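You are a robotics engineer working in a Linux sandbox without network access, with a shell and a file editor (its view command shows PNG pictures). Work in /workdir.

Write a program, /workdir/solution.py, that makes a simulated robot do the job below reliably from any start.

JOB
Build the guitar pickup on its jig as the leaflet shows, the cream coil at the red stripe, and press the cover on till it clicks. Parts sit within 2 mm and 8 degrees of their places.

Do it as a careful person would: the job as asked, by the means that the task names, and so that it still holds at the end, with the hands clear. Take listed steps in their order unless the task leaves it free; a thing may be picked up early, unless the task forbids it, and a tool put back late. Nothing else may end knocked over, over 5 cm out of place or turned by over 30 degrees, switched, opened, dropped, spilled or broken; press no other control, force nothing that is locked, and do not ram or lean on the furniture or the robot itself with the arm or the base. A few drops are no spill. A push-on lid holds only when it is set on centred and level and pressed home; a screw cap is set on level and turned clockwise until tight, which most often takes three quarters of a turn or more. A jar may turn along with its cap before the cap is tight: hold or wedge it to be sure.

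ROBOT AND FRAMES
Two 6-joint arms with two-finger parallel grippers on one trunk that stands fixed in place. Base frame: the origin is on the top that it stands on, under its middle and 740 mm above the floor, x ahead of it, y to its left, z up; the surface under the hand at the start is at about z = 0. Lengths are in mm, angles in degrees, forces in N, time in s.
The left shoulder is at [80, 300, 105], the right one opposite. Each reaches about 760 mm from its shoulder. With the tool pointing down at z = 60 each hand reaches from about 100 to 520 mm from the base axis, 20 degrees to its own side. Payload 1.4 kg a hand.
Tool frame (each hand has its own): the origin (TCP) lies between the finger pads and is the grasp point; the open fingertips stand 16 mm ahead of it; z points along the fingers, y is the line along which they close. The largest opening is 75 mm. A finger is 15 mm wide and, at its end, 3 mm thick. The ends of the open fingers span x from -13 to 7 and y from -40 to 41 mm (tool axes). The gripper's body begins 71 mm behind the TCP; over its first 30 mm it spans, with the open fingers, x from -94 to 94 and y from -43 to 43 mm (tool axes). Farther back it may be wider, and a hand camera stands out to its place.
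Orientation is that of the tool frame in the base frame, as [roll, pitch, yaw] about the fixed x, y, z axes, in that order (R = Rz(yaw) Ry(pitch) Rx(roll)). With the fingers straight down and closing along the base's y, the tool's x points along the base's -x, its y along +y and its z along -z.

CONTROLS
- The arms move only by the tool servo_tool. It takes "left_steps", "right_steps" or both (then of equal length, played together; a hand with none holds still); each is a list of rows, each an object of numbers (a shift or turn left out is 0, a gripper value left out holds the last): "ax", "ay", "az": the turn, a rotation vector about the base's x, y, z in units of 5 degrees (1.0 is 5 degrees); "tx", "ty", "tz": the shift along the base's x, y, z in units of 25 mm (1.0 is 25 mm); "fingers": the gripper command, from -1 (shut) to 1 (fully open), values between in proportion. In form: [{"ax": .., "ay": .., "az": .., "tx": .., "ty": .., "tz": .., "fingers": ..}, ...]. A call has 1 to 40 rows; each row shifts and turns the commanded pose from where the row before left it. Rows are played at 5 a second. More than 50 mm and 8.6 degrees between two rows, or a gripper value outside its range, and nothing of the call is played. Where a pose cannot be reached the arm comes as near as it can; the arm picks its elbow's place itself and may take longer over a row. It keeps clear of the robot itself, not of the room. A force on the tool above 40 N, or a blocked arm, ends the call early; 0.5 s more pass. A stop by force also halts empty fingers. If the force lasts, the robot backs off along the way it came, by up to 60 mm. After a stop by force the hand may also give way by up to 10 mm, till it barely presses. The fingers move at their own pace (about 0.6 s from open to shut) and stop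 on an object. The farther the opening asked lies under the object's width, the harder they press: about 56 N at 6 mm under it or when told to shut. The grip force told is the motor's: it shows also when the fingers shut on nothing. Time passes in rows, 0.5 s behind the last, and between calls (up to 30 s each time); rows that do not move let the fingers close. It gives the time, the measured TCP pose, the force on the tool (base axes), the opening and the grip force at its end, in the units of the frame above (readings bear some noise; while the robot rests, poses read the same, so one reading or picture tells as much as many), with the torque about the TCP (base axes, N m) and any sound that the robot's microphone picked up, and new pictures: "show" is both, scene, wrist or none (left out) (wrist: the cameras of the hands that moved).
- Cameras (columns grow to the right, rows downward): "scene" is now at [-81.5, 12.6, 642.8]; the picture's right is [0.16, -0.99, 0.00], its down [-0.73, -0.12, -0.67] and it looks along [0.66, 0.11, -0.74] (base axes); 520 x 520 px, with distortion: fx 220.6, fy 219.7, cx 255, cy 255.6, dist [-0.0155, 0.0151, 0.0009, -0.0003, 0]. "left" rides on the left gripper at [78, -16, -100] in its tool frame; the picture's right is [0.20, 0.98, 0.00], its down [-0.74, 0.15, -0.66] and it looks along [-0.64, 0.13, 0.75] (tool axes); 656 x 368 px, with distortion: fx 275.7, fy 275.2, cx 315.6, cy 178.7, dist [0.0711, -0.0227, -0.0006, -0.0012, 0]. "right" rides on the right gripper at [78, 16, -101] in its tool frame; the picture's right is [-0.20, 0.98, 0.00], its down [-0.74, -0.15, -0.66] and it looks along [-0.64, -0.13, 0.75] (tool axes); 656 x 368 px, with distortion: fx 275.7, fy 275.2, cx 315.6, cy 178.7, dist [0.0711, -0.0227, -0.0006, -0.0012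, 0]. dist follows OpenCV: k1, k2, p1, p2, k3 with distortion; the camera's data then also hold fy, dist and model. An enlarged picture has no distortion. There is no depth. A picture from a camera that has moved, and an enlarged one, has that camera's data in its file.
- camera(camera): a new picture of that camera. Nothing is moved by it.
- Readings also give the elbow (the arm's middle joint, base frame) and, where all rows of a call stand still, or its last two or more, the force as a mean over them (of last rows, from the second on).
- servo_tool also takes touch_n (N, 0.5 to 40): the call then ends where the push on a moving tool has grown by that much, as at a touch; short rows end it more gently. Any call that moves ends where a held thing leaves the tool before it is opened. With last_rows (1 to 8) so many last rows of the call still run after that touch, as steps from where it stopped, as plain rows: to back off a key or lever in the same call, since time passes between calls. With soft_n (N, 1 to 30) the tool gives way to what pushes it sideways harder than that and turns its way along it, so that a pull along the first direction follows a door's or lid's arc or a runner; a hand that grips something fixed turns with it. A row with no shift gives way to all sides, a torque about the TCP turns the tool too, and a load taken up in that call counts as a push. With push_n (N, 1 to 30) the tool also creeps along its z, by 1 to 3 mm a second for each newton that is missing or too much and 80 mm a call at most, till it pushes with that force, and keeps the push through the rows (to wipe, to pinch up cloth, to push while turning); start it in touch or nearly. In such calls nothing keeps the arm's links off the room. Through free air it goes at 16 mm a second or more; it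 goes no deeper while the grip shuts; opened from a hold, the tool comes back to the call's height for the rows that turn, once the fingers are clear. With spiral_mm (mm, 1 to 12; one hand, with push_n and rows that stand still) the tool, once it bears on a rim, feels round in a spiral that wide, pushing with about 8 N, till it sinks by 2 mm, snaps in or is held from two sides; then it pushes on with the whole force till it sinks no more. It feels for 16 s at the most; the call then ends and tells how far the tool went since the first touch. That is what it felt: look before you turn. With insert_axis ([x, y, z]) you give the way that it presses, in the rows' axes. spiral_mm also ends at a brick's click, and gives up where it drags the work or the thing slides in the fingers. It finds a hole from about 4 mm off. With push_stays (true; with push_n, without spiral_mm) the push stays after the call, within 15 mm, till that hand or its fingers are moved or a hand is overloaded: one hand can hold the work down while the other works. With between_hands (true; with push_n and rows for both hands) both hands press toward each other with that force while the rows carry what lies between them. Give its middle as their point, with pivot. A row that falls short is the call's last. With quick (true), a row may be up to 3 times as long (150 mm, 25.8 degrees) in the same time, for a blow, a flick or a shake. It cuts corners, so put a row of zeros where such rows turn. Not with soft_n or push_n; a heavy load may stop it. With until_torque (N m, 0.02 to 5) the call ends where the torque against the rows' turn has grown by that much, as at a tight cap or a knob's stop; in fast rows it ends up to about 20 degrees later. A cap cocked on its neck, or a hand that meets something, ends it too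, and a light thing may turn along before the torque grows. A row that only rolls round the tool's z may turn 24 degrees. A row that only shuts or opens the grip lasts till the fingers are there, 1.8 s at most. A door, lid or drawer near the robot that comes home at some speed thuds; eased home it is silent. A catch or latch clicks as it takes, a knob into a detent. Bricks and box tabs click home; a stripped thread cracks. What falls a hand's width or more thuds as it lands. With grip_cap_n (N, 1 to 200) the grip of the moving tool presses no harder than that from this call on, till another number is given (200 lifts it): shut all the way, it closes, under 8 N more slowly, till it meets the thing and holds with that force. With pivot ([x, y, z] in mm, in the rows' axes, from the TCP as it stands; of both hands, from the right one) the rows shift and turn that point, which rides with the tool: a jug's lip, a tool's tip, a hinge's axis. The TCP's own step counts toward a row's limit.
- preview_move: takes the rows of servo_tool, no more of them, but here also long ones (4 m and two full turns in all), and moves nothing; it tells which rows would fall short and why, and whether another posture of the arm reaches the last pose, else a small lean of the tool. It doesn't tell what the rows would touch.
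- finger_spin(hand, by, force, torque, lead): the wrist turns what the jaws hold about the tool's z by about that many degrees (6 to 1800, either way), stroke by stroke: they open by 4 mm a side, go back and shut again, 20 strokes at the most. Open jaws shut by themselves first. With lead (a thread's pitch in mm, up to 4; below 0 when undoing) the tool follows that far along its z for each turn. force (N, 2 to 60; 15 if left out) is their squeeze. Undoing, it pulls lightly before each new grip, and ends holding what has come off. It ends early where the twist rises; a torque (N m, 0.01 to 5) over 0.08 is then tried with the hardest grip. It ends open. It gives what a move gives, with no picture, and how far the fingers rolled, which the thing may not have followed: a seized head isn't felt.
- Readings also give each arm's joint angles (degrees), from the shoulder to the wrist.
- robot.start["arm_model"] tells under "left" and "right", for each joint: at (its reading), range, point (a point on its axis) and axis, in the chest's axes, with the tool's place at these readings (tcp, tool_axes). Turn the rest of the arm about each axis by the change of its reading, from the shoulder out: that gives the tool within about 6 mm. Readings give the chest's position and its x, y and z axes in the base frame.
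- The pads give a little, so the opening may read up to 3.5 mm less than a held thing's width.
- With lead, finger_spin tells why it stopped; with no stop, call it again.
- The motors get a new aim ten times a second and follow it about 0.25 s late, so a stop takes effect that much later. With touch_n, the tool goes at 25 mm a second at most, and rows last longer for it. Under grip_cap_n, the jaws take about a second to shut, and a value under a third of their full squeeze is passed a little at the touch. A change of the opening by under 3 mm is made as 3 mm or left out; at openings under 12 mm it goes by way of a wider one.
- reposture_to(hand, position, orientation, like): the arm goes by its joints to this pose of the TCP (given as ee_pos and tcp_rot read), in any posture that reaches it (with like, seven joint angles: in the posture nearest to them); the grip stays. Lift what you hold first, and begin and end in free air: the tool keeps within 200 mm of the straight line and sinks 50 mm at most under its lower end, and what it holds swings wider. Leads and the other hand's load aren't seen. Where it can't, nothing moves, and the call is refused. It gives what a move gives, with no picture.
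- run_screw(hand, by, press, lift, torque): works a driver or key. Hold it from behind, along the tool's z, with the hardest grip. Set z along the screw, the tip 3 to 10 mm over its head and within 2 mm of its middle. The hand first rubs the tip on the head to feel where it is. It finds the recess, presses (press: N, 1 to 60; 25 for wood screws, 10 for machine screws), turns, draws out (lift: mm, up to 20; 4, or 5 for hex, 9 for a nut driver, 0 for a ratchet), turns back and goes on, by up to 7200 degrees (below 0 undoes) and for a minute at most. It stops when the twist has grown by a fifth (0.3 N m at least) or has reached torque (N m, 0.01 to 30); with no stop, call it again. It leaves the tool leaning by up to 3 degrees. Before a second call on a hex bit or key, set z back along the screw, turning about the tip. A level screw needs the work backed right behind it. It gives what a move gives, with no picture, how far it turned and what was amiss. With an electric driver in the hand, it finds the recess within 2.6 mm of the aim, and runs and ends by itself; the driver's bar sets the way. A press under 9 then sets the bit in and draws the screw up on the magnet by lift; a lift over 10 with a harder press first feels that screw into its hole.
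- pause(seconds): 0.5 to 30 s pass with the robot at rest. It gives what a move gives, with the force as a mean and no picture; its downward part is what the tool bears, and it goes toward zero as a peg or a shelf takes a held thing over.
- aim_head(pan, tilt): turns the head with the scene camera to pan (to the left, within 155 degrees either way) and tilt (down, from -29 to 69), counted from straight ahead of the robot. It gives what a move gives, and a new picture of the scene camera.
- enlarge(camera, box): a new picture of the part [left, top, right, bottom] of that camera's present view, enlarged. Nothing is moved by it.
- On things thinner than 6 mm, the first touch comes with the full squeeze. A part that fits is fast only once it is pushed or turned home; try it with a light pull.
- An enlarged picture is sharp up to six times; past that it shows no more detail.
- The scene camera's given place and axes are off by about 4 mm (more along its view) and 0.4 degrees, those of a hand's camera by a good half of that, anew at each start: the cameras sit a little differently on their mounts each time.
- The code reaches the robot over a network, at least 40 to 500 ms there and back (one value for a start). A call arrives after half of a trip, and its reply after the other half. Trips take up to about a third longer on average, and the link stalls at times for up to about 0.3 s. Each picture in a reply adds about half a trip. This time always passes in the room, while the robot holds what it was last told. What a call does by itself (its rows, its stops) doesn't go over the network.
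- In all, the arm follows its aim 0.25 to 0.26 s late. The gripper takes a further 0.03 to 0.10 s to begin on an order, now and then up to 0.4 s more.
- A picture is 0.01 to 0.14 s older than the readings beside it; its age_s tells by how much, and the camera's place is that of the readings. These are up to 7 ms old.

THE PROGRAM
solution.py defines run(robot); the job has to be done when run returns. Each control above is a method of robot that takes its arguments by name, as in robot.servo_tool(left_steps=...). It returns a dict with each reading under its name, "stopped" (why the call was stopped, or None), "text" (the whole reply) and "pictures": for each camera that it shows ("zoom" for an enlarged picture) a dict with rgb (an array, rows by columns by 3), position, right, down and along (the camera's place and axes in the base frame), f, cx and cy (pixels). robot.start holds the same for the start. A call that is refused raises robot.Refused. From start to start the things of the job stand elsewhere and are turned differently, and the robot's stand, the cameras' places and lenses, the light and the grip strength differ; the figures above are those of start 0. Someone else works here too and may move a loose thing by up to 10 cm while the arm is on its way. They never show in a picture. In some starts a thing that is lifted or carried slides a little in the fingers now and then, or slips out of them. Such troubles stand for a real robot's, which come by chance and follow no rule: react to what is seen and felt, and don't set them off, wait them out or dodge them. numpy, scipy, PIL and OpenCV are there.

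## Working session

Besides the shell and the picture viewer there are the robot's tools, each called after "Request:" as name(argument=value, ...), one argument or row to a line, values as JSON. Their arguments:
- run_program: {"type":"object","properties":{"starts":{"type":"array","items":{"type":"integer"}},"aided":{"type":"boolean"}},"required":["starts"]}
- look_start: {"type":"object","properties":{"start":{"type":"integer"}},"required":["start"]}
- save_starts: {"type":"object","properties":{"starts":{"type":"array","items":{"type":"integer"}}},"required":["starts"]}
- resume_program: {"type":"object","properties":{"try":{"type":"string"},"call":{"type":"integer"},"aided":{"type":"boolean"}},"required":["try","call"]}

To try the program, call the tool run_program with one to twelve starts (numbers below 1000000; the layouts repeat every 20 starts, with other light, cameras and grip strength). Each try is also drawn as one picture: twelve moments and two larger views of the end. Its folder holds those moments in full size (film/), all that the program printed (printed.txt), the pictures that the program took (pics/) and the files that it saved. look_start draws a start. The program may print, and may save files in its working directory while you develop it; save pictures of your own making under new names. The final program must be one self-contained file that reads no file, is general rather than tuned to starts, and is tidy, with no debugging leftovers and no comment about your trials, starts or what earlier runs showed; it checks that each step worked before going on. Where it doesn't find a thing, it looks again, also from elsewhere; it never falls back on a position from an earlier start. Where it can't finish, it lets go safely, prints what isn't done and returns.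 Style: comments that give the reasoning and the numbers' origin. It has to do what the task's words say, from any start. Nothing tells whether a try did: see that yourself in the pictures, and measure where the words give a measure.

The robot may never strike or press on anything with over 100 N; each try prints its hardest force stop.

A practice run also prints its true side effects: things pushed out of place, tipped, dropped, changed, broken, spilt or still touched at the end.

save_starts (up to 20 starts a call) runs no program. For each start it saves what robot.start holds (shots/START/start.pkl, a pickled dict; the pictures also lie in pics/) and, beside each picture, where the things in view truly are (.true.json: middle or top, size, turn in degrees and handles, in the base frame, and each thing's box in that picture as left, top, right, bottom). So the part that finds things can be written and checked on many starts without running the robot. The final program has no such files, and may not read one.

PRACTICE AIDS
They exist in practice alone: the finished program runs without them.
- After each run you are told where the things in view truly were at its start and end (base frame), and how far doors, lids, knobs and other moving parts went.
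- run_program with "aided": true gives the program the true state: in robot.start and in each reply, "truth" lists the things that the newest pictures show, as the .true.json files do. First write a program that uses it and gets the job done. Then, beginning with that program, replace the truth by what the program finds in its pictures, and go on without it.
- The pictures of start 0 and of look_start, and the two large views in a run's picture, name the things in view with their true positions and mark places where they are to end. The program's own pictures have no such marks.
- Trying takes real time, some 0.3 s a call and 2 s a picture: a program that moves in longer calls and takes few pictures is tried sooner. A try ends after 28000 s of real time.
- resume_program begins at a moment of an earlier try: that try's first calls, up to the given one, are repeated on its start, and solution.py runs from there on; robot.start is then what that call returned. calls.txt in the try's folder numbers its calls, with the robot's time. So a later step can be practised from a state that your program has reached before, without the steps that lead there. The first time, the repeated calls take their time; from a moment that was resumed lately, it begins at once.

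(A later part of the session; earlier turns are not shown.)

```bash
cd /workdir; cat dev/src/f_plan.py
```

```text
# ---------------------------------------------------------------- choosing a grip

def finger_points(side):
    """Points round one finger, closer together toward its tip."""
    out = []
    for back in (0, 2, 4.5, 7, 10, 14, 19, 27, 36, 60, 87):
        width, thick = 11 + 0.92 * back, np.interp(back, (0, 27.3, 36.5, 87), (3.2, 8.15, 11.7, 28))
        for x in FINGER_EDGE - np.linspace(0, width, int(width / (2.2 + back / 12)) + 2):
            out += [(x, side * y, TIP - back) for y in (0.4, thick)]
    return np.array(out)


FINGER_POINTS = [finger_points(side) for side in SIGNS]
# The gripper's body as the manual gives it, the wrist behind it, and the camera's box on either side.
BULK = np.array([(x, y, -71.0) for x in np.linspace(-94, 8, 9) for y in np.linspace(-48, 48, 9)]
                + [(x, y, z) for x in (-94, -44, 8) for y in (-48, 0, 48) for z in (-101, -160, -240)]
                + [(x, y, z) for x in (62, 78, 94) for y in np.linspace(-30, 30, 6) for z in (-85, -115)])
TIPS = at(z=TIP)


def hand_points(opening):
    """Points on the hand, and how much room each needs beyond the fingertips' own: errors of 1.5 degrees
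    grow with the distance from the tips, and the bulk's points lie far apart."""
    X = np.concatenate([P + side * opening / 2 * EY for side, P in zip(SIGNS, FINGER_POINTS)] + [BULK])
    need = 0.026 * norm(X * [1, 0, 1] - TIP * EZ)
    need[-len(BULK):] += 4
    return X, need


def clearance(X, bodies):
    """Distance of points from the table and the bodies."""
    return np.min([X[:, 2]] + [body.gap(X) for body in bodies], axis=0)


def pose_cost(arm, T, opening, bodies, lenience=0.0):
    """What it costs to come down to this pose of the tool, or None where that can't be done."""
    X, need = hand_points(opening)
    need -= lenience
    if (clearance(carry(T, X), bodies) - need).min() < 0:
        return None
    q = arm.posture(T)
    if q is None or q[ELBOW] < 14 or (own := arm.room(q)) < -5 * lenience:
        return None
    # The way in is checked from 1.5 mm up, so that the surface under the tips doesn't count as tight.
    v = arm.rise(q, TIPS)
    room = min((clearance(carry(arm.chain(q + h * v)[0], X), bodies) - need).min() for h in (1.5, 8, 18))
    if room < 0.5:
        return None
    to_limits = np.minimum(q - arm.limits[:, 0], arm.limits[:, 1] - q)
    # A stretched arm has the most friction, and the wrist has to follow the shoulder near the base.
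    return (2 * max(0, 1.9 - room) + 0.4 * max(0, 15 - own) + 0.25 * np.maximum(0, 12 - to_limits).sum()
            + 0.05 * max(0, 50 - q[ELBOW]) + 0.004 * abs(q[ROLL]))


class Grip:
    """A way to take a part: the tool's pose on it (link), its width there, and the opening on the way."""

    def __init__(self, link, width, opening, depth, cost):
        self.link, self.width, self.opening, self.cost = link, width, opening, cost
        self.slack = float(np.clip(depth / 4, 0.8, 1.5))   # by how much the depth may be missed
        self.arm, self.lenience = None, 0.0

    def settled(self, part, link):
        """The part's pose in the tool, once the closing pads have centred it and turned it to lie flat."""
        R, middle = link[:3, :3], carry(link, part.kind.middle)
        if part.kind is POLE and self.width < 10:
            R = turn(np.degrees(cross(R[:, 2], unit(R[:, 2] * [1, 0, 1])))) @ R
        elif self.width < 60:   # a coil's round ends leave it as it is
            R = turn(np.degrees(cross(R @ self.link[:3, 1], EY))) @ R
        return pose(R, middle * [1, 0, 1] - R @ part.kind.middle)


LEANS = (0, 8, -8, 16, -16, 24, -24, 30, -30, 35, -35, 40)


def grips_of(part):
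    """The ways to take the part as it lies, the handiest first."""
    kind, out = part.kind, []
    R = part.T[:3, :3]
    frames = [R]
    if kind in (MAGNET, SPACER) and not lies_flat(R) and abs(R[2, 0]) < 0.1:
        frames.insert(0, levelled(R))   # the closing pads right a bar that has rolled
    if kind is POLE:
        across = unit(cross(R[:, 2], EZ)) if abs(R[2, 2]) < 0.999 else EY
        R = np.c_[cross(across, R[:, 2]), across, R[:, 2]]
        frames = [R @ turn(yaw * EZ) for yaw in range(0, 180, 15)] if abs(R[2, 2]) > 0.7 else [R]
    middle = carry(part.T, kind.middle)
    for R, (axis, axis_cost), side in itertools.product(frames, kind.grips, SIGNS):
        top = int(np.abs(R[2]).argmax())
        if axis == top or abs(R[2, axis]) > 0.55:
            continue
        up, y = R[:, top] * np.sign(R[2, top]), side * R[:, axis]
        x = cross(y, -up)
        width, height, length = 2 * kind.half[[axis, top, 3 - axis - top]]
        depths = [d for d in kind.depths if d < height + 5 * (kind is BASEPLATE)]
        if kind is BOBBIN and (axis, top) == (0, 1):   # round ends squirt out of pads that end above their middle
            depths = depths[:1]
        # Along a part that is short the tips may stand off its middle a little, along a long one more.
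        shifts = (0, 3, -3) if length < 17.5 else (0, 3, -3, 6, -6, 9, -9) if length < 30 else (0, 10, -10)
        best = -2 if length < 5 else 0   # a standing pole shows best from near the fingers' straight edge
        for lean, (k, depth), shift, spare in itertools.product(LEANS, enumerate(depths), shifts, (3.5, 2)):
            tool = np.c_[x, y, -up] @ turn([0, -lean, 0])
            # With a lean, one corner of the tip is the lowest: that goes to the depth, nearer the middle.
            corner = FINGER_EDGE * np.clip(lean / 16, -1, 1)
            low = middle + up * (height / 2 - depth) + x * (shift + 0.5 * corner + best * (not shift))
            p = low - tool @ [corner, 0, TIP] + up * (FINGER_EDGE - abs(corner)) * abs(np.sin(np.radians(lean)))
            cost = axis_cost + abs(lean) / 16 + (lean / 35) ** 2 + 0.7 * k + abs(shift) / 3 + (3.5 - spare) / 2
            out.append(Grip(inv(part.T) @ pose(tool, p), width, min(OPEN, width + 2 * spare), depth, cost))
    return sorted(out, key=lambda grip: grip.cost)


def best_place(arm, kind, link, width, goals, bodies, lenience=0.0):
    """(cost, goal, the goal's like pose) of the best way to set down a part that the tool holds at link."""
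    best = None
    for goal, extra in goals:
        if best and best[0] <= extra + 0.3:
            break
        for alike in kind.alike:
            T = goal @ alike @ link
            cost = pose_cost(arm, T, width + 3, bodies, lenience) if T[2, 2] < -0.45 else None
            if cost is not None:
                cost += extra + angle(T[:3, 2], -EZ) / 30
                if best is None or cost < best[0]:
                    best = cost, goal, alike
    return best


def plan(arms, part, goals, bodies, failed, lenience=0.0):
    """The best grip with which some arm takes the part and sets it down at one of the goals, or None.

    goals are (pose, cost), the cheapest first. Grips like the failed poses of the tool cost more."""
    best, least, good = None, np.inf, 0
    others = [body for body in bodies if body is not part]
    arms = [arm for arm in arms if norm((part.p - arm.points[BASE])[:2]) < 620]
    for grip in grips_of(part):
        if grip.cost > least or good >= 10:
            break
        if not any((goal @ alike @ grip.link)[2, 2] < -0.45 for goal, _ in goals for alike in part.kind.alike[:4]):
            continue
        T = part.T @ grip.link
        repeats = sum(norm(d[:3]) < 8 and norm(d[3:]) < 20 for d in (offset(T, other) for other in failed))
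        for arm in arms:
            cost = pose_cost(arm, T, grip.opening, others + [part], lenience)
            if cost is None or (cost := cost + grip.cost + 2 * repeats ** 2) >= least:
                continue
            if part.kind is POLE and not lies_flat(part.T):   # a leaning pole falls at the lightest touch
                cost += 3 * (pose_cost(arm, T, grip.opening, others + [part], -2) is None)
            place = best_place(arm, part.kind, grip.link, grip.width, goals, others, lenience)
            if place:
                good += not repeats
                if cost + place[0] < least:
                    best, least, grip.arm, grip.lenience = grip, cost + place[0], arm, lenience
    return best
```

```bash
cd /workdir; cat dev/src/g_find.py
```

```text
# ---------------------------------------------------------------- finding things

NEAR_CORNER, FAR_CORNER = np.array([20, -560]), np.array([540, 560])   # the table before both hands


def on_table(p):
    """Whether the place is so far within the mapped table that the clutter round it is known."""
    return np.all((p[:2] > NEAR_CORNER + 25) & (p[:2] < FAR_CORNER - 25))


def tiles_of(view):
    """Overlapping boxes, a sixth of the view wide, that cover the table."""
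    X = np.array([(x, y, 0) for x, y in itertools.product(*np.linspace(NEAR_CORNER, FAR_CORNER, 40).T)])
    uv, w = view.pixel(X).clip(0, view.size), int(view.size[0] / 6) + 1

    def starts(values):
        return np.linspace(values.min(), values.max() - w, int(np.ceil((np.ptp(values) - 6) / (w - 6)))).astype(int).tolist()

    return [[left, top, left + w, top + w] for top in starts(uv[:, 1])
            for left in starts(uv[np.abs(uv[:, 1] - top - w / 2) < w / 2 + 1, 0])]


def overhead(views, scale=1.75):
    """Pictures taken from one place, joined and redrawn as if the camera looked straight down on the
    table, at scale pixels to the millimetre: as many as the scene camera has when enlarged six times."""
    eye = views[0].p
    size = np.round((FAR_CORNER - NEAR_CORNER)[::-1] * scale).astype(int)
    f, c, R = scale * eye[2], (FAR_CORNER - eye[:2])[::-1] * scale, np.c_[-EY, -EX, -EZ]
    total = np.zeros((size[1], size[0], 4), np.float32)
    for view in views:
        H = matrix(view.f, view.c) @ view.T[:3, :3].T @ R @ np.linalg.inv(matrix(f, c))
        # Each picture fades out toward its border, so that seams make no edges.
        u, v = (np.minimum(np.arange(n), np.arange(n)[::-1]).clip(0, 25).astype(np.float32) for n in view.size)
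        weighted = np.dstack([view.rgb, np.ones_like(view.rgb[..., 0])]) * np.outer(v, u)[..., None]
        total += cv2.warpPerspective(weighted, H, tuple(size), flags=cv2.INTER_CUBIC | cv2.WARP_INVERSE_MAP)
    top = View(dict(rgb=(total[..., :3] / np.maximum(total[..., 3:], 1)).round().clip(0, 255), f=f, cx=c[0], cy=c[1],
                    position=eye, right=R[:, 0], down=R[:, 1], along=R[:, 2]))
    top.foreign = grown(np.pad(total[2:-2, 2:-2, 3] < 1, 2, constant_values=True), 4)
    return top


def matrix(f, c):
    return np.array([[f, 0, c[0]], [0, f, c[1]], [0, 0, 1]])


def grown(mask, by):
    return cv2.dilate(mask.astype(np.uint8), cv2.getStructuringElement(cv2.MORPH_ELLIPSE, (2 * int(by) + 1,) * 2))


def blobs(mask, least):
    """The pixels (column, row) of each connected part of the mask with more than least of them, largest first."""
    n, labels, stats, _ = cv2.connectedComponentsWithStats(mask.astype(np.uint8))
    area = stats[:, cv2.CC_STAT_AREA]
    return [np.argwhere(labels == k)[:, ::-1] for k in np.argsort(-area) if k and area[k] > least]


class Relief:
    """How high the table is covered, in cells of 1 mm."""

    def __init__(self, bodies=()):
        self.heights = np.zeros(FAR_CORNER - NEAR_CORNER, np.float32)
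        tops = [carry(body.T, corners) for body in bodies for _, _, corners in body.shape.solids]
        for X in sorted(tops, key=lambda X: X[:, 2].max()):
            self.cover(X, X[:, 2].max())
        # What stands right at a wall is not to count as standing on it.
        self.heights = cv2.erode(self.heights, np.ones((3, 3)))
        for board in (body for body in bodies if body.shape is POLE_BOARD.shape):
            for x, y in RACK_HOLES:
                self.cover(carry(board.T, circle(3.6, 0, x, y)), BOARD_TOP)

    def cover(self, X, height):
        outline = cv2.convexHull(np.round((X[:, :2] - NEAR_CORNER)[:, ::-1]).astype(np.int32))
        cv2.fillConvexPoly(self.heights, outline, float(height))

    def over(self, X):
        """The points' heights over what lies under them."""
        cell = np.round(X[..., :2] - NEAR_CORNER).astype(int).clip(0, np.array(self.heights.shape) - 1)
        return X[..., 2] - self.heights[cell[..., 0], cell[..., 1]]

    gap = over

    def landings(self, body, eye):
        """The poses along the line of sight at which the body rests on something, the highest first."""
        X = body.skin()
        way = (eye - body.p) / (eye - body.p)[2]
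        lifts = np.arange(56, -0.1, -0.5) - X[:, 2].min()
        gaps = self.over(X + lifts[:, None, None] * way).min(1)
        runs = itertools.groupby(range(len(gaps)), lambda k: abs(gaps[k]) < 0.8)
        best = [min(run, key=lambda k: abs(gaps[k])) for close, run in runs if close]
        return [nudged(body.T, np.r_[(lifts[k] - gaps[k]) * way, 0, 0, 0]) for k in best]

    def bears(self, body):
        """Whether the body's middle lies over or between the places where it touches something; a tilted
        body needs a prop as well."""
        X = body.skin()
        slack = 0.6 + 0.06 * body.shape.radius   # what an error of 3.5 degrees makes
        touching = np.min([self.over(X + d) for d in circle(2.5, 0, n=6)], axis=0) < slack
        if not touching.any() or not lies_flat(body.T) and np.ptp(X[touching, 2]) < slack + 1:
            return False
        hull = cv2.convexHull(X[touching, :2].astype(np.float32))
        return cv2.pointPolygonTest(hull, tuple(body.p[:2].tolist()), True) > -slack / 2


CHANCE = 0.3   # how well a model's edges are confirmed in clutter where the thing is not


def unexplained(view, shrink, known, blind=()):
    """The view's maps without the edges of the known things, and empty where no part can be."""
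    maps = view.maps(shrink, blind)
    known = [body for body in known if view.shows(body)]
    masks = np.zeros((8,) + maps.shape[1:], np.uint8)
    for body in known:
        E = body.shape.edges[seen_rows(view, body, [(other, 0.2) for other in known], 3000)]
        ends = [view.pixel(carry(body.T, E[:, :3] + k * body.shape.step / 2 * E[:, 3:6])) for k in SIGNS]
        for _, _, corners in body.shape.solids:
            hull = cv2.convexHull(view.pixel(carry(body.T, corners)).astype(np.float32))[:, 0]
            ends = np.r_[ends[0], hull], np.r_[ends[1], np.roll(hull, 1, 0)]
        way = way_of((ends[1] - ends[0])[:, ::-1] * [1, -1])
        lines = np.round((np.stack(ends, 1).clip(-9999, 9999) + 0.5) / shrink - 0.5).astype(np.int32)
        for k, mask in enumerate(masks):
            cv2.polylines(mask, lines[(way - k + 1) % 8 < 3], False, 1, int(np.clip(2 * view.scale(body.p) / shrink, 3, 7)))
    maps[:8] = np.where(masks, np.minimum(maps[:8], CHANCE), maps[:8])
    maps[:, cv2.resize(view.foreign, maps.shape[:0:-1], interpolation=cv2.INTER_NEAREST) > 0] = 0
    return maps


def sightings(view, maps, shrink, shape, turns, cells, reach):
    """Rough poses with one of these turns, the best first, at which the maps show the shape within reach
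    mm of the cells."""
    out, body = [], Body(np.eye(4), shape)
    for centre in cells:
        r = reach * view.scale(centre)
        scores = []
        for R in turns:
            body.T = pose(R, centre)
            X, which, weight = template(view, [body], (), 70, -r)
            scores.append(shift_scores(maps, view.pixel(X), which, weight, r, shrink))
        scores = np.array(scores)
        for score, u, v in peaks(scores.max(0), 60, 0.2):
            p = view.on_level(view.pixel(centre) + shrink * (np.array([u, v]) - scores.shape[1] // 2), centre[2])
            out.append((score, pose(turns[scores[:, v, u].argmax()], p)))
    kept = []
    for score, T in sorted(out, key=lambda sighting: -sighting[0]):
        # One thing makes many peaks: the best three stand for it.
        apart = norm(np.reshape([other[:3, 3] for other in kept], (-1, 3)) - T[:3, 3])
        if apart.min(initial=99) > 2.5 and (apart < 1.3 * shape.radius).sum() < 3:
            kept.append(T)
    return kept


def lies_flat(T):
    return np.abs(T[2, :3]).max() > np.cos(np.radians(3))


def levelled(R):
    """R, tipped till the axis that is nearest to upright is quite so."""
    up = R[:, np.abs(R[2]).argmax()]
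    up = up * np.sign(up[2])
    return turn(unit(cross(up, EZ)) * angle(up, EZ)) @ R


def streak(view, maps, shrink, pole, screens):
    """A pole's side mirrors the room as stripes along it, which can outshine its outline. Gives how well (0 to 1)
    such stripes fill the pole and end round it, and the pose within 2.5 mm at which they do so best."""
    axis = pole.T[:3, 2]
    across = cross(axis, unit(view.p - pole.p))
    along, aside = np.array(list(itertools.product(np.arange(-12, 13, 1.5), (-4.5, -3.6, -2, -1, 0, 1, 2, 3.6, 4.5)))).T
    X = pole.p + np.outer(along, axis) + np.outer(aside, unit(across))
    clear, middle = ~hidden(view, X, screens) & view.sees(X), np.abs(aside) < 3
    zones = [clear & zone for zone in (middle & (np.abs(along) < 8), ~middle, middle & (along > 10), middle & (along < -10))]
    if norm(across) < 0.6 or zones[0].sum() < 15 or not np.any(zones[1:]):
        return 0.0, pole.T
    way = way_of(np.diff(view.pixel([pole.p, pole.p + axis]), axis=0)[:, ::-1] * [1, -1]).repeat(len(X))
    within, *around = (shift_scores(maps, view.pixel(X[zone]), way, np.ones(zone.sum()), 2.5 * view.scale(pole.p), shrink)
                       for zone in zones if zone.any())
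    score, u, v = peaks(within - np.max(around, axis=0), 1, -2)[0]
    uv = view.pixel(pole.p) + shrink * (np.array([u, v]) - len(within) // 2)
    return score, pose(pole.T[:3, :3], view.on_level(uv, pole.p[2]))


def judge(view, maps, shrink, thing, relief, screens):
    """Fits a roughly placed thing, lets it come to rest, and notes how sure (0 to 1) the sighting is."""
    flat = lies_flat(thing.T)
    cov = spread(2, 0.2 if flat else 8, 4, 0.3)
    Fit({thing: cov}, [(view, thing, ())], (5, 4, 3, 2.5) if flat else (7, 6, 5, 4, 3, 2.5))
    best = 0.0, thing.T
    for thing.T in relief.landings(thing, view.p):
        fit = Fit({thing: cov}, [(view, thing, screens)], (3, 2.5, 2))
        X, which, weight = template(view, [thing], screens, 200)
        # Any straight edge confirms one side of a thing, so the weaker side counts twice.
        left = (X - thing.p) @ cross(thing.T[:3, thing.kind.half.argmax()], thing.p - view.p) > 0
        sides = [shift_scores(maps, view.pixel(X[side]), which[side], weight[side], 0, shrink).item() for side in (left, ~left)]
        fresh = (sum(sides) + min(sides)) / 3
        if thing.kind is POLE and abs(thing.T[2, 2]) < 0.5:
            stripes, T = streak(view, maps, shrink, thing, screens)
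            log('     streak %.2f %.2f' % (fresh, stripes)) if os.environ.get('V') else 0  #D
            # A highlight may lie 2 mm off the middle, so a fair outline tells the place better.
            fresh, thing.T = max(fresh, stripes), T if stripes > fresh + 0.25 else thing.T
        # What is hidden tells little either way. Lying poles and tilted things are rarer, and have
        # more ways to fit by chance.
        sure = CHANCE + ((fit.share[thing] + 2 * fresh) / 3 - CHANCE) * share_in_sight(view, thing, screens) ** 0.5
        sure -= 0.2 * (not relief.bears(thing))
        sure -= 0.03 * (not flat) if thing.kind is not POLE else 0.09 if not flat else 0.05 * (abs(thing.T[2, 2]) < 0.5)
        log('     ', thing.p, thing.T[2, :3], '%.2f %.2f %.2f' % (fit.share[thing], fresh, share_in_sight(view, thing, screens)), relief.bears(thing), '%.2f' % sure) if os.environ.get('V') else 0  #D
        best = max(best, (sure, thing.T), key=lambda b: b[0])
    thing.sure, thing.T = best
    thing.cov = spread(2.5, 0.7, 3, 0.4) if flat else spread(3, 5, 4, 2)
    thing.colour = colour_of(view, thing, screens)


def colour_of(view, thing, screens=()):
    """The colour of a coil, a pole or a bar, or "other" where it has none that its kind comes in."""
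    def shown(X):
        X = carry(thing.T, X)
        clear = ~hidden(view, X, [screen for screen in screens if screen[0] is not thing])
        return view.colours(view.pixel(X[clear] if clear.any() else X))

    if thing.kind is BOBBIN:
        # A cream flange is about as bright as the brightest things in a picture, and has a yellowness of 0.3.
        # A black one is a fifth as bright but for glare, which is white.
        rgb = np.median(shown(stadium(60, 11.5, 5.6 * np.sign((view.p - thing.p) @ thing.T[:3, 2]))), axis=0)
        value = rgb.mean() / np.percentile(view.image[::8, ::8].mean(2), 92)
        thing.value = value  #D
        return "cream" if value > 0.5 and tints(rgb)[1] > 0.14 else "black"
    if thing.kind is POLE:
        # Gold has a yellowness over 1 but for its highlights; silver has 0.5 at most, where it mirrors wood.
        up = thing.T[2, 2]
        rgb = shown(circle(1.0, 9 * np.sign(up), n=8) if abs(up) > 0.7 else np.vstack([circle(1.4, z, n=6) for z in range(-7, 8)]))
        value = np.percentile(tints(rgb)[1], 70)
        thing.value = value  #D
        return "gold" if value > 0.66 else "silver" if value > -0.15 else "other"
    if thing.kind in (MAGNET, SPACER):
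        a, b = tints(np.median(shown(np.outer(np.linspace(-25, 25, 25), EX)), axis=0))
        return "grey" if max(abs(a), abs(b)) < 0.24 else "wood" if 0.1 < a < 0.48 and 0.24 < b < 0.72 else "other"
    return None


def covered(view, seat, screens):
    """Whether something lies or stands at the seat's hole. The bare flange round it is of one colour within 0.3."""
    coil = seat.parent.part
    L = circle(5.3, 5.52, seat.link[0, 3], n=24)
    X = carry(coil.T, L[norm(np.abs(L[:, :2]) - [20, 0]) > 2.2])   # but for the pins' holes
    X = X[view.sees(X) & ~hidden(view, X, [screen for screen in screens if screen[0].carrier])]
    c = np.log(view.colours(view.pixel(X)) + 15) if len(X) else np.zeros((1, 3))
    return (np.abs(c - np.median(c, axis=0)).max(1) > 0.4).sum() > 1


def filling(view, seat, screens):
    """The colour of the pole in the seat's hole, or None where it is hidden or shows the coil's dark copper."""
    X = carry(seat.T, np.r_[circle(0.6, 8.5, n=4), circle(1.4, 8.5, n=10)])
    X = X[view.sees(X) & ~hidden(view, X, screens)]
    if len(X) < 9:
        return None
    rgb = np.median(view.colours(view.pixel(X)), axis=0)
    a, b = tints(rgb)
    log('   filling %.2f %.2f %.2f' % (a, b, rgb.mean() / np.percentile(view.image[::8, ::8].mean(2), 92)))  #D
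    # Copper has a redness over 0.8 and as much yellowness; gold has twice as much yellowness as redness.
    return None if a > 0.35 and a > 0.65 * b or rgb.mean() < 12 else "gold" if b > 0.55 else "silver"


# How sure a sighting is that chance hardly ever makes, that counts as a thing, or that is worth a closer look.
CLEAR, LIKELY, DOUBTFUL = 0.58, 0.45, 0.35


def detect(view, kind, cells, reach, known, most, clutter, blind=(), expected=()):
    """Up to most things of that kind near the cells, the surest first. The expected poses are tried first."""
    shrink = max(1, round(np.median([view.scale(c) for c in cells]) * (0.55 if kind is POLE else 1.1)))
    maps, relief = unexplained(view, shrink, known, blind), Relief(known)
    screens = [(body, 0.2) for body in list(known) + list(blind) if view.shows(body)]
    found = []

    def weigh(poses):
        for thing in (Thing(kind, T) for T in poses):
            judge(view, maps, shrink, thing, relief, screens)
            # A plug's pin looks like a pole, but has its plug at one end; the tray's and the leaflet's lines
            # look like a bar.
            ends = carry(thing.T, np.outer(np.linspace(-16, 16, 9), EZ)) * [1, 1, 0]
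            false = kind is POLE and clutter.over(ends).min() < 0 or np.mean(clutter.over(thing.skin() * [1, 1, 0]) < -20) > 0.3
            if thing.sure > DOUBTFUL and thing.colour in kind.colours and on_table(thing.p) and not false:
                found.append(thing)

    weigh(expected)
    for turns in kind.rests if sum(thing.sure > CLEAR for thing in found) < most else ():
        weigh(sightings(view, maps, shrink, kind.shape, turns, cells, reach)[:3 * most + 3])
    out, taken = [], view.cover((), 2)
    for thing in sorted(found, key=lambda thing: -thing.sure):
        mask = view.cover([thing], 2)
        if len(out) < most and (mask & taken).sum() < 0.2 * mask.sum():
            out.append(thing)
            taken |= grown(mask, 1)
    return out


def find_fixtures(top, before, seated):
    """The jig and the two boards, or None. They lie flat on the table, which also sets the camera's height
    and tilt. Where they were before is tried first."""
    maps, out, screens = top.maps(5), [], [(part, 0.2) for part in seated]
    cells = [np.array([300, y, 0.0]) for y in (-345, -115, 115, 345)]

    def fits(thing):
        return agreement(top, [thing], screens, seek(top, thing, spread(5, 0.01, 4, 0.01), [thing], screens)) > 0.5

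    for k, kind in enumerate((JIG, POLE_BOARD, COIL_BOARD)):
        thing = Thing(kind, before[k].T if before else at(), steady=True)
        if not (before and fits(thing)):
            thing.T = (sightings(top, maps, 5, kind.shape, kind.rests[0], cells, 150) + [at()])[0]
            if not fits(thing):
                return None
        out.append(thing)
        maps[:, top.cover([thing], 5) > 0] = 0
    free = {thing: spread(3, 0.01, 2, 0.01) for thing in out} | {top: spread(0.01, 0.4, 0.01, 5)}
    fit = Fit(free, [(top, thing, screens) for thing in out], (4, 3, 2.5, 2, 2))
    log('fixtures', shares(fit), offset(top.T, top.told))  #D
    return out


def find_leaflet(view):
    """The leaflet as a slab: the brightest large patch, whose lower edge stands on the table."""
    light = view.image.min(2)
    X = view.on_level(np.moveaxis(np.indices(light.shape)[::-1], 0, -1), 0)
    ahead = (X[..., 0] > 300) & (np.abs(X[..., 1]) < 0.5 * X[..., 0] + 250) & (X[..., 0] < 1400)
    for uv in blobs(ahead & (light > 0.8 * np.percentile(light[ahead], 93)), 2000)[:1]:
        hull = view.on_level(cv2.convexHull(uv.astype(np.int32))[:, 0], 0)
        a, b = (hull[(hull[:, 0] + k * hull[:, 1] / 2).argmin()] for k in SIGNS)
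        # It is 420 by 297 mm and leans back by 25 degrees; a little less is on the safe side.
        foot, head = (rect(60, norm(b - a) + 8, z, x=27 + 0.42 * z) for z in (0, 280))
        return [Body(at(*(a + b) / 2, np.degrees(np.arctan2(*(b - a)[[1, 0]])) - 90), Shape(9).body(foot, head, weight=0))]
    return []


def find_clutter(top, fixtures, leaflets):
    """The leads (9 mm high) and the tray (26 mm): long patches of strong red, blue or yellow. The table
    behind the leaflet's foot counts like the tray."""
    a, b = tints(top.image)
    relief, scale = Relief(), top.scale(np.zeros(3))
    mask = np.zeros(a.shape, np.float32)
    free = (top.foreign | grown(top.cover(fixtures), 3)) == 0
    # Gold and copper are yellow too, but no part is over 90 mm long.
    for colour, least in ((a - b > 0.7, 30), (b < -0.35, 30), ((b > 1.0) & (a < 0.5), 100)):
        colour &= free
        for uv in blobs(grown(colour, 4 * scale), 300 * scale ** 2):
            if max(cv2.minAreaRect(uv.astype(np.float32))[1]) > least * scale:
                uv = uv[colour[uv[:, 1], uv[:, 0]]]
                mask[uv[:, 1], uv[:, 0]] = 26 if len(uv) > 3000 * scale ** 2 else 9
    # The tray is filled in where other things lie in it.
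    mask[cv2.morphologyEx((mask > 20).astype(np.uint8), cv2.MORPH_CLOSE, np.ones((61, 61))) > 0] = 26
    top.foreign |= grown(mask > 0, 2.5 * scale)
    cells = np.moveaxis(np.indices(relief.heights.shape), 0, -1) + NEAR_CORNER
    relief.heights = top.colours(top.pixel(np.dstack([cells, relief.heights])), cv2.dilate(mask, np.ones((9, 9))))[..., 0]
    for leaflet in leaflets:
        relief.cover(carry(leaflet.T, rect(300, 440, 0, x=143)), 26)
    return relief


def robot_bases():
    """Each arm's column."""
    shape = Shape(9).body(circle(48, 0, n=10), circle(48, 135, n=10), weight=0)
    return [Body(at(60, 300 * side), shape) for side in SIGNS]


def robot_parts():
    """What else the scene camera sees of the parked robot: upper arms, the foot plates' holes, the mast's foot."""
    shape = Shape(9).body(circle(60, 0, *MAST), circle(60, 1, *MAST), weight=0)
    for side in SIGNS:
        shape.body(*(circle(40, z, 65, 318 * side, 10) for z in (90, 400)), weight=0)
        for x, y in itertools.product((35, 85), (212, 253)):
            shape.body(*(circle(6, z, x, y * side, 8) for z in (0, 1)), weight=0)
    return [Body(at(), shape)]


def cells_round(p, rings):
    """The middles of 100 mm squares on the table, in so many rings round that place."""
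    steps = 100 * np.arange(-rings, rings + 1)
    cells = [np.array([p[0] + x, p[1] + y, 15]) for x in steps for y in steps]
    return [c for c in sorted(cells, key=lambda c: norm(c - p)) if on_table(c)]
```

```bash
cd /workdir; cat dev/src/h_table.py; sed -n 1,260p dev/src/i_job.py
```

```text
# ---------------------------------------------------------------- what is known of the table

# The coil board's blocks hold the baseplate, the magnet and the spacers at these places on it.
HOLDERS = {BASEPLATE: [at(-40, 45, 28.8)], MAGNET: [at(45, 45, 23)], SPACER: [at(45, -5, 23), at(45, -50, 23)]}


class Table:
    """The fixtures, the seats, the loose parts, and the walls and the clutter that are not to be touched.
    empty has the sightings that a closer look has not confirmed."""

    def __init__(self):
        self.fixtures, self.seats, self.loose, self.walls, self.empty = [], [], [], [], []
        self.clutter = Relief()

    def seated(self):
        return [seat.part for seat in self.seats if seat.part]

    def things(self):
        return self.fixtures + self.seated() + [part for part in self.loose if part.sure > LIKELY]

    def resting(self, but=()):
        return [thing for thing in self.things() if thing.carrier is None and thing not in but]

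    def bodies(self):
        """All that stands in a hand's way."""
        return self.resting() + self.walls + [self.clutter]

    def neighbours(self, part):
        """The loose parts within 12 mm of this one, the nearest first."""
        gaps = {other: other.gap(part.skin()).min() for other in self.loose if other is not part and other.sure > LIKELY}
        return sorted((other for other in gaps if gaps[other] < 12), key=gaps.get)

    def strike(self, part):
        self.loose.remove(part)
        self.empty.append(part.p)

    def board_of(self, kind):
        return self.fixtures[1 if kind in (POLE, COVER) else 2]

    def map(self, wide, top, lacking=None):
        """Takes all anew from the scene camera's pictures. Parts are sought round their boards, and all over
        the table where some are not found or are known to be lacking. Tells whether the jig and the boards were found."""
        found = find_fixtures(top, self.fixtures, self.seated())
        if found is None:
            return False
        if not self.fixtures:
            self.fixtures, self.seats = found, seats_on(found[0])
        for old, new in zip(self.fixtures, found):
            if norm(new.corners() - old.corners()).max() > 1.5:
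                shift = new.T @ inv(old.T)
                log('FIXTURE MOVED', offset(new.T, old.T))  #D
                for thing in [old] + self.seated() * (old.kind is JIG):
                    thing.T = shift @ thing.T
        leaflets = find_leaflet(wide)
        self.walls = leaflets + robot_bases()
        top.foreign |= grown(top.cover(self.walls + robot_parts()), 3)
        self.clutter = find_clutter(top, self.fixtures, leaflets)
        before, self.loose = self.loose, []
        for kind in (BASEPLATE, MAGNET, SPACER, BOBBIN, COVER, POLE):
            most = sum(seat.kind is kind and not seat.part for seat in self.seats)
            if not most:
                continue
            board = self.board_of(kind)
            expected = [part.T for part in before if part.kind is kind] + [board.T @ T for T in HOLDERS.get(kind, ())]
            extra = 2 * (kind is POLE) + 2 * (kind is lacking)
            for rings in (3,) if kind is lacking else (1, 3):
                parts = detect(top, kind, cells_round(board.p, rings), 55, self.resting(), most + extra, self.clutter, (), expected)
                if kind is POLE or sum(part.sure > CLEAR for part in parts) >= most:
                    break
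            for part in parts[:most] if kind is not POLE else ():
                part.sure = max(part.sure, LIKELY + 0.01)   # a big part is in the way even if poorly seen
            self.loose += [part for part in parts if part.sure > 0.7 or all(norm(part.p - p) > 4 for p in self.empty)]
        log('MAP', ' '.join('%s%s%.2f' % (nm(p)[:2], (p.colour or ' ')[0], p.sure) for p in self.loose))  #D
        snap(top, self.things()[3:], ())  #D
        return True

    def candidates(self, seat):
        """The loose parts that may be for this seat: the likely ones or else the doubtful, the surest first.
        Far from both its board and the jig, a sighting counts less."""
        def merit(part):
            away = min(norm(part.p - fixture.p) for fixture in (self.fixtures[0], self.board_of(part.kind)))
            return part.sure + part.checked + (part.colour == seat.colour) - max(0, away - 150) / 200

        parts = sorted((part for part in self.loose if part.sure > DOUBTFUL and seat.takes(part)), key=merit)[::-1]
        return [part for part in parts if part.sure > LIKELY] or parts

    def open_seats(self, name):
        return [seat for seat in self.seats if seat.name == name and not seat.part]

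    def intruders(self):
        """The loose parts that lie on the pickup or against it, the highest first."""
        back = inv(self.fixtures[0].T)
        parts = [part for part in self.loose if part.sure > LIKELY and
                 np.all(np.abs(carry(back, part.skin()) - 50 * EZ) < (45, 24, 27), axis=1).any()]
        return sorted(parts, key=lambda part: -part.p[2])

    def accept(self, part, seat):
        """Counts the part as seated if it sits in this seat or in one like it; tells whether it does."""
        for like in self.open_seats(seat.name):
            if like.takes(part) and like.holds(part):
                self.loose.remove(part)
                part.cov, like.part = spread(0.4, 0.2, 0.5, 0.1), part
                if part.kind is POLE:
                    part.T = like.T
                return True
        return False

    def revise(self, view, kind, place, reach, blind):
        """Searches a hand's picture for things of that kind round the place. Each one found takes over from
        the nearest one known; gives those that were found."""
        old = [part for part in self.loose if part.kind is kind and norm((part.p - place)[:2]) < reach + kind.shape.radius]
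        seen = []
        for new in detect(view, kind, [place], reach, self.resting(old), 4 if kind is POLE else max(1, len(old)),
                          self.clutter, blind, [part.T for part in old]):
            near = [part for part in old if part not in seen and norm((part.p - new.p)[:2]) < 6 + kind.shape.radius]
            # Two sightings at one place vouch for each other.
            vouched = any(part.sure > 0.5 and (kind is not POLE or norm(part.p - new.p) < 4) for part in near)
            if new.sure > ((LIKELY, DOUBTFUL) if kind is POLE else (CLEAR, LIKELY))[vouched]:
                part = min(near, key=lambda part: norm(part.p - new.p)) if near else new
                # Of the poses that look the same, the one nearest to the old keeps a chosen grip valid.
                part.T = min((new.T @ T for T in kind.alike), key=lambda T: norm(offset(T, part.T)[3:]))
                part.sure, part.cov, part.checked = max(new.sure, LIKELY + 0.01), new.cov, True
                if kind is not BOBBIN or abs(part.T[2, 2]) > 0.7:   # a coil on its side hardly shows its flanges
                    part.colour = new.colour
                self.loose += [part] * (part is new)
                seen.append(part)
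        return seen

    def spare_places(self, part):
        """Poses, with costs, on free and level ground near the jig in which the part lies more as its seat
        needs it. It may be let go tipped by 0.7 of the angle at which it would balance, and then drops flat."""
        heights = np.maximum(Relief(self.resting([part]) + self.walls).heights, self.clutter.heights)
        r, jig, spots = int(part.shape.radius + 20), self.fixtures[0], []
        grid = np.array(list(itertools.product(range(150, 400, 10), range(-330, 331, 10))))
        for p in grid[np.argsort(norm(grid - jig.p[:2] + [80, 0]))]:
            i, j = p - NEAR_CORNER
            ground = heights[i - r:i + r, j - r:j + r]
            if len(spots) < 3 and np.ptp(ground) < 0.5 and ground.max() < 14 and all(norm(p - s[:2]) > 60 for s in spots):
                spots.append(np.r_[p, ground.max()])
        present = levelled(part.T[:3, :3])
        most = min(42, 0.7 * np.degrees(np.arctan2(*part.kind.half[1:])))
        faces = [(90, 0), (0, 2)] if part.kind is POLE else \
            [(0, 0)] + [(k * tip, cost) for tip, cost in ((most / 2, 0.5), (most, 1.2), (90, 8)) for k in SIGNS]
        turns = [(turn([0, 0, yaw_of(jig.T) + yaw]) @ turn([tip, 0, 0]), cost + abs(yaw) / 90)
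                 for tip, cost in faces for yaw in (0, 45, -45, 90)] + [(present, 11)]
        return sorted(((pose(R, spot + (0.3 - (part.shape.corners @ R[2]).min()) * EZ), cost + 0.5 * k)
                       for k, spot in enumerate(spots) for R, cost in turns), key=lambda goal: goal[1])
# ---------------------------------------------------------------- the work

SAFE = 72.0     # travelling height of the hand's lowest point: the finished pickup stands 51 mm high
PATIENCE = 3600   # seconds after which the job is given up: four times what it takes
PARKED = np.array([-75.0, 0, 100, 80, 90, 0])   # folded, and swung outward
# The joints that may take up an error, the finest first: the wrist's have short levers and little play.
TEAMS = ([YAW], [PITCH], [PITCH, YAW], [PITCH, YAW, ROLL], [ELBOW, PITCH, YAW, ROLL], [BASE, PITCH, YAW, ROLL],
         [BASE, ELBOW, PITCH, YAW, ROLL])


class Impasse(Exception):
    """There is no way to go on."""


class Course:
    """A frame that rides on the tool and the frame in the room that it is to meet, both from poses().

    span is the lever with which an error in yaw counts, 0 for a round thing."""

    def __init__(self, arm, poses, span):
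        self.arm, self.poses, self.span = arm, poses, span

    def height(self):
        link, goal = self.poses()
        return (self.arm.T @ link)[2, 3] - goal[2, 3]

    def rise(self):
        link, goal = self.poses()
        q = self.arm.q + self.arm.bias
        end = self.arm.solve(goal @ inv(link), q)
        return self.arm.rise(q if end is None else end, link)

    def crossing(self, height):
        """The true joint angles at which the way down passes that height over the goal."""
        link, goal = self.poses()
        q, v = self.arm.q + self.arm.bias, self.rise()
        for _ in range(3):
            q = q - v * ((self.arm.chain(q)[0] @ link)[2, 3] - goal[2, 3] - height)
        return q

    def go(self, height, **how):
        """A short way is left to the shoulder alone: it mends the shoulder's own slip, along the same arc."""
        dq = self.crossing(height) - self.arm.q - self.arm.bias
        if abs(self.height() - height) < 3.5 and not dq[ELBOW]:
            dq[PITCH] = 0
        self.arm.nudge(dq, together=True, **how)

    def correction(self, aim, play, slant):
        """(miss, joint steps that mend it). The miss is 1 at play mm aside or slant degrees of tilt."""
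        link, goal = self.poses()
        T, J = self.arm.chain(self.crossing(aim))
        J = np.r_[J[:3] + np.radians(cross(J[3:].T, T[:3, :3] @ link[:3, 3])).T, J[3:]]
        along = J @ self.rise()
        W = np.array([1 / play, 1 / play, 0, 1 / slant, 1 / slant, np.radians(self.span) / play])
        e = offset(goal, T @ link)
        if not self.span:
            e[3:] = np.degrees(cross((T @ link)[:3, 2], goal[:3, 2]))
        A, b = W[:, None] * (J - np.outer(along, J[2]) / along[2]), W * e
        for team in TEAMS:
            dq = np.zeros(6)
            dq[team] = np.linalg.solve(A[:, team].T @ A[:, team] + 0.01 * np.eye(len(team)), A[:, team].T @ b)
            left = b - A @ dq
            if norm(left[[0, 1, 5]]) < 0.55 and norm(left[3:5]) < 0.85:
                break
        miss = max(norm(b[[0, 1, 5]]), norm(b[3:5]))
        log('   error', e[[0, 1, 3, 4, 5]], 'h %.1f miss %.2f' % (self.height(), miss))  #D
        return miss, np.where(np.abs(dq) * norm(A.T) > 0.15, dq, 0)


class Job:
    def __init__(self, robot):
        self.robot, self.table = robot, Table()
        self.arms = [Arm(robot, hand) for hand in ("left", "right")]
        self.view, self.screens, self.stale, self.failed, self.astray = None, [], True, [], None

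    # ------------------------------------------------------------ looking

    def survey(self, lacking=None):
        """Maps the table with the scene camera, from another head pose if the first doesn't show it."""
        for arm in self.arms:
            self.park(arm)
        for pan, tilt in ((0, 60), (12, 52), (-12, 66)):
            wide = View(self.robot.aim_head(pan=pan, tilt=tilt)["pictures"]["scene"])
            top = overhead([View(self.robot.enlarge(camera="scene", box=box)["pictures"]["zoom"])
                            for box in tiles_of(wide)])
            dump('survey', self, wide, top)  #D
            if self.table.map(wide, top, lacking):
                self.stale = False
                return
        raise Impasse("the jig and the two boards are not in sight")

    def look(self, arm, points=None, least=0, near=(), sought=None):
        """Takes a picture round the points, or a wide one, and corrects the held part, the arm and the
        near things by it. A sought thing, whose place is less sure, is searched for in it."""
        view = self.view = arm.picture(points, least)
        shown = [thing for thing in self.table.things() if view.shows(thing)]
        screens = self.screens = [(body, 0.7) for body in arm.blind] + [(thing, 0.2) for thing in shown]
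        state = freeze(self, arm, view, near, sought)  #D
        if arm.held:
            self.look_in_hand(arm, view, screens)
        plate = self.table.seats[0]
        if plate.part in near:   # the jig's pins hold it within 0.5 mm, but its parallel edges could let the fit creep
            plate.part.T = plate.T
        marks = [thing for thing in shown if thing.steady] + list(near)
        # A board's corner alone leaves the distance open; the size of big parts settles it.
        extras = [thing for thing in shown if points is None and thing.carrier is None and thing not in marks
                  and thing.kind in (BASEPLATE, BOBBIN, COVER) and view.sees(thing.p)][:3]
        free = {thing: thing.cov for thing in list(near) + extras}
        priors, cov = {body: body.T for body in [arm, *shown, *near]}, arm.J @ arm.doubt @ arm.J.T
        for wider in (1, 6, None):
            if wider is None:
                snap(view, marks, screens, state, fit)  #D
                raise Trouble("the jig or a board is not where it was")
            fit = seek(view, arm, wider * cov, marks + extras, screens, free)
            # A true fit confirms 0.6 to 0.9 of the fixtures' edges.
            if sum(fit.count[thing] * (fit.share[thing] - 0.42) for thing in marks if thing.steady) > -4:
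                break
            log('   POOR', shares(fit))  #D
            for body, T in priors.items():
                body.T = T
        if sought:
            prior = sought.T
            seek(view, sought, sought.cov + spread(1.5, 0.5), [sought], screens)
            fit = Fit({arm: cov, sought: sought.cov} | free, [(view, body, screens) for body in marks + [sought]],
                      (4, 3, 2.5, 2), priors | {sought: prior})
        before = arm.bias  #D
        arm.trust(fit.cov[arm])
        log('   look', least, 'dbias', arm.bias - before, shares(fit), 'sd', np.sqrt(np.diag(fit.cov[arm]))[:3])  #D
        if points is None: log('   bias', arm.hand, arm.q.round(), arm.bias)  #D
        snap(view, list(fit.count) + ([arm.held] if arm.held else []), screens, state, fit)  #D
        for thing in extras:
            thing.T = priors[thing]
        if points is None:
            arm.doubt += np.eye(6) * 0.25 ** 2   # a wide picture can mistake edges that lie 2 mm apart
            # Where one fixture fits poorly, it has been pushed a little, and is mapped anew after this move.
            self.stale |= any(fit.count[thing] > 60 and fit.share[thing] < 0.52 for thing in self.table.fixtures)
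        return fit

    def look_in_hand(self, arm, view, screens):
        """Fits the held part close to where it was taken; where that fits worse than before, it has slid."""
        part, R, y = arm.held, both(arm.T[:3, :3]), arm.T[:3, 1]
        tight = R @ np.diag(np.square([0.2, 0.15, 0.25, 1.0, 1.5, 1.0])) @ R.T
        # It may sink between the pads by some millimetres, or swivel on them by some degrees.
        sinks = 2.5 * np.r_[EZ - y[2] * y, 0, 0, 0]
        swivels = 8 * np.r_[np.radians(cross(y, part.p - carry(arm.T, (TIP - 3) * EZ))), y]
        loose = 3 * tight + np.outer(sinks, sinks) + np.outer(swivels, swivels)
        fit = Fit({part: tight}, [(view, part, screens)], priors={part: arm.T @ arm.taken})
        share, link = fit.share[part], part.link
        log('   held', offset(part.link, arm.taken), round(share, 2), int(fit.count[part]))  #D
        if share < 0.8 * part.share:
            fit = seek(view, part, loose, [part], screens)
            log('   slid?', offset(part.link, arm.taken), round(fit.share[part], 2), int(fit.count[part]))  #D
            if fit.share[part] > (max(share + 0.2, 0.6) if part.kind is POLE else share + 0.08):
                log('   SLID')  #D
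                arm.taken, part.share = part.link, fit.share[part]
            else:
                part.link = link

    def refine(self, arm, part):
        """Takes a close picture of the part; tells whether a big one is in it about where it was thought."""
        before = part.T
        fit = self.look(arm, part.p + circle(part.shape.radius + 14, 0), 280, sought=None if part.kind is POLE else part)
        if fit.share[part] > 0.55:
            part.checked, part.sure = True, 1.0
            log('  found', nm(part), offset(part.T, before), round(fit.share[part], 2))  #D
        else:
            part.T = before
        return fit.share[part] > 0.55

    def confirm(self, arm, part):
        """Finds the part anew with the camera of the hand that hovers over it, and the big parts beside it,
        which the fingers have to pass. One that isn't there is struck off the map, unless it has been seen
        from close by and is now half hidden, or is a pole, which may show but faintly."""
        self.look(arm)
        for other in self.table.neighbours(part):
            if other.kind is not POLE and not other.checked and self.view.sees(other.p, 30):
                self.refine(arm, other)
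        # A leaning hand looks along a lying pole, and could take it for one that stands.
        if self.refine(arm, part) or part.kind is POLE and part.checked and angle(arm.T[:3, 2], -EZ) > 20:
            return True
        before = part.T  #D
        dump('inspect', self, arm, part)  #D
        seen = self.table.revise(self.view, part.kind, part.p, 25, arm.blind)
        log('  revised', part in seen, offset(part.T, before), [(p.colour, round(p.sure, 2), round(getattr(p, 'value', 0), 2)) for p in seen])  #D
        snap(self.view, seen, ())  #D
        if part in seen or part.checked and (part.kind is POLE or share_in_sight(self.view, part, self.screens) < 0.65):
            return True
        self.table.strike(part)
        return False

    def locate(self, part, seat):
        """Fits the part to the last picture: in the seat, or else standing out of it or tipped. Tells whether
        it is there in one of these ways."""
        screens = [screen for screen in self.screens if screen[0] is not part]
        if part.kind is POLE:
            starts = [(raised(seat.T, h), spread(0.15, 0.7, 1, 0.8)) for h in (0, 2.5, 5, 7.5, 10, 12.5)]
        else:
            tips = [(k * roll, 0, 0) for roll in (8, 18) for k in SIGNS] + [(0, k * pitch, 0) for pitch in (3, 7) for k in SIGNS]
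            starts = [(seat.T, spread(0.5, 0.7, 1, 0.3))]
            for T in (seat.T @ pose(turn(tip)) for tip in tips):
                sunk = part.shape.corners[:, 2].min() - (part.shape.corners @ T[2, :3]).min()
                starts.append((raised(T, sunk), spread(1.2, 5, 2, 1)))
        results = []
        for part.T, cov in starts:
            share = Fit({part: cov}, [(self.view, part, screens)], (5, 4, 3, 2.5, 2)).share[part]
            log('     locate', offset(part.T, seat.T), round(share, 2))  #D
            # A part that is askew has more ways to fit by chance.
            results.append((share + 0.07 * (not results), share, part.T))
        _, share, part.T = max(results, key=lambda result: result[0])
        part.cov = spread(0.7, 2, 1.5, 0.5)
        snap(self.view, [part], self.screens)  #D
        log('  PLACED', offset(part.T, seat.T), round(share, 2))  #D
        if part.kind is POLE and (seat.holds(part) or share < 0.55):
            # Of a seated pole little more shows than of the hole's own rim, so the colours have to tell.
            part.T = seat.T
            if not covered(self.view, seat, screens):
                return filling(self.view, seat, screens) == seat.colour
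            fallen = detect(self.view, POLE, [part.p + 11 * EZ], 22, self.table.resting([part]), 1, self.table.clutter,
                            self.view.carrier.blind)
            log('  COVERED', [(p.p - part.p, p.T[2, 2], p.sure, p.colour) for p in fallen])  #D
            part.T = (fallen + [part])[0].T
            return bool(fallen) and not seat.holds(part)
        return share > 0.5 and seat.colour in (None, colour_of(self.view, part, screens))

    def inspect(self, seat):
        """Looks at the pickup from above for a part that has gone astray, and may have fallen on it or into place."""
        arm = self.hover(seat.T[:3, 3])
        if arm is None:
            return
        self.look(arm, None, 0, seat.supports())
        self.look(arm, carry(self.table.fixtures[0].T, rect(130, 90, 40)), 200, seat.supports())
        dump('astray', self, arm, seat)  #D
        for like in self.table.open_seats(seat.name):
            part = Thing(seat.kind, like.T)
            part.colour, part.checked = seat.colour, True
            if self.locate(part, like):
                self.table.loose = [other for other in self.table.loose
                                    if other.kind is not part.kind or norm(other.p - part.p) > 10] + [part]
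                self.table.accept(part, like)
                return
        self.table.revise(self.view, seat.kind, seat.T[:3, 3], 50, arm.blind)

    def sweep(self, kind, cell):
        """Searches a square of the table with a hand's camera."""
        if arm := self.hover(cell):
            self.look(arm)
            self.look(arm, cell + circle(70, 0), 300)
            dump('sweep', self, arm, cell)  #D
            seen = self.table.revise(self.view, kind, cell, 55, arm.blind)
            log('SWEEP', cell, [(p.colour, p.p, round(p.sure, 2)) for p in seen])  #D

    # ------------------------------------------------------------ moving

    def outline(self, arm, opening=None):
        """Points on the hand and on what it holds, in tool axes."""
        X = hand_points(max(arm.opening, opening or 0))[0]
        return np.r_[X, carry(arm.held.link, arm.held.shape.corners)] if arm.held else X

    def lifted(self, arm, q, X):
        """These joint angles, with the hand raised till its lowest point is at the travelling height."""
```

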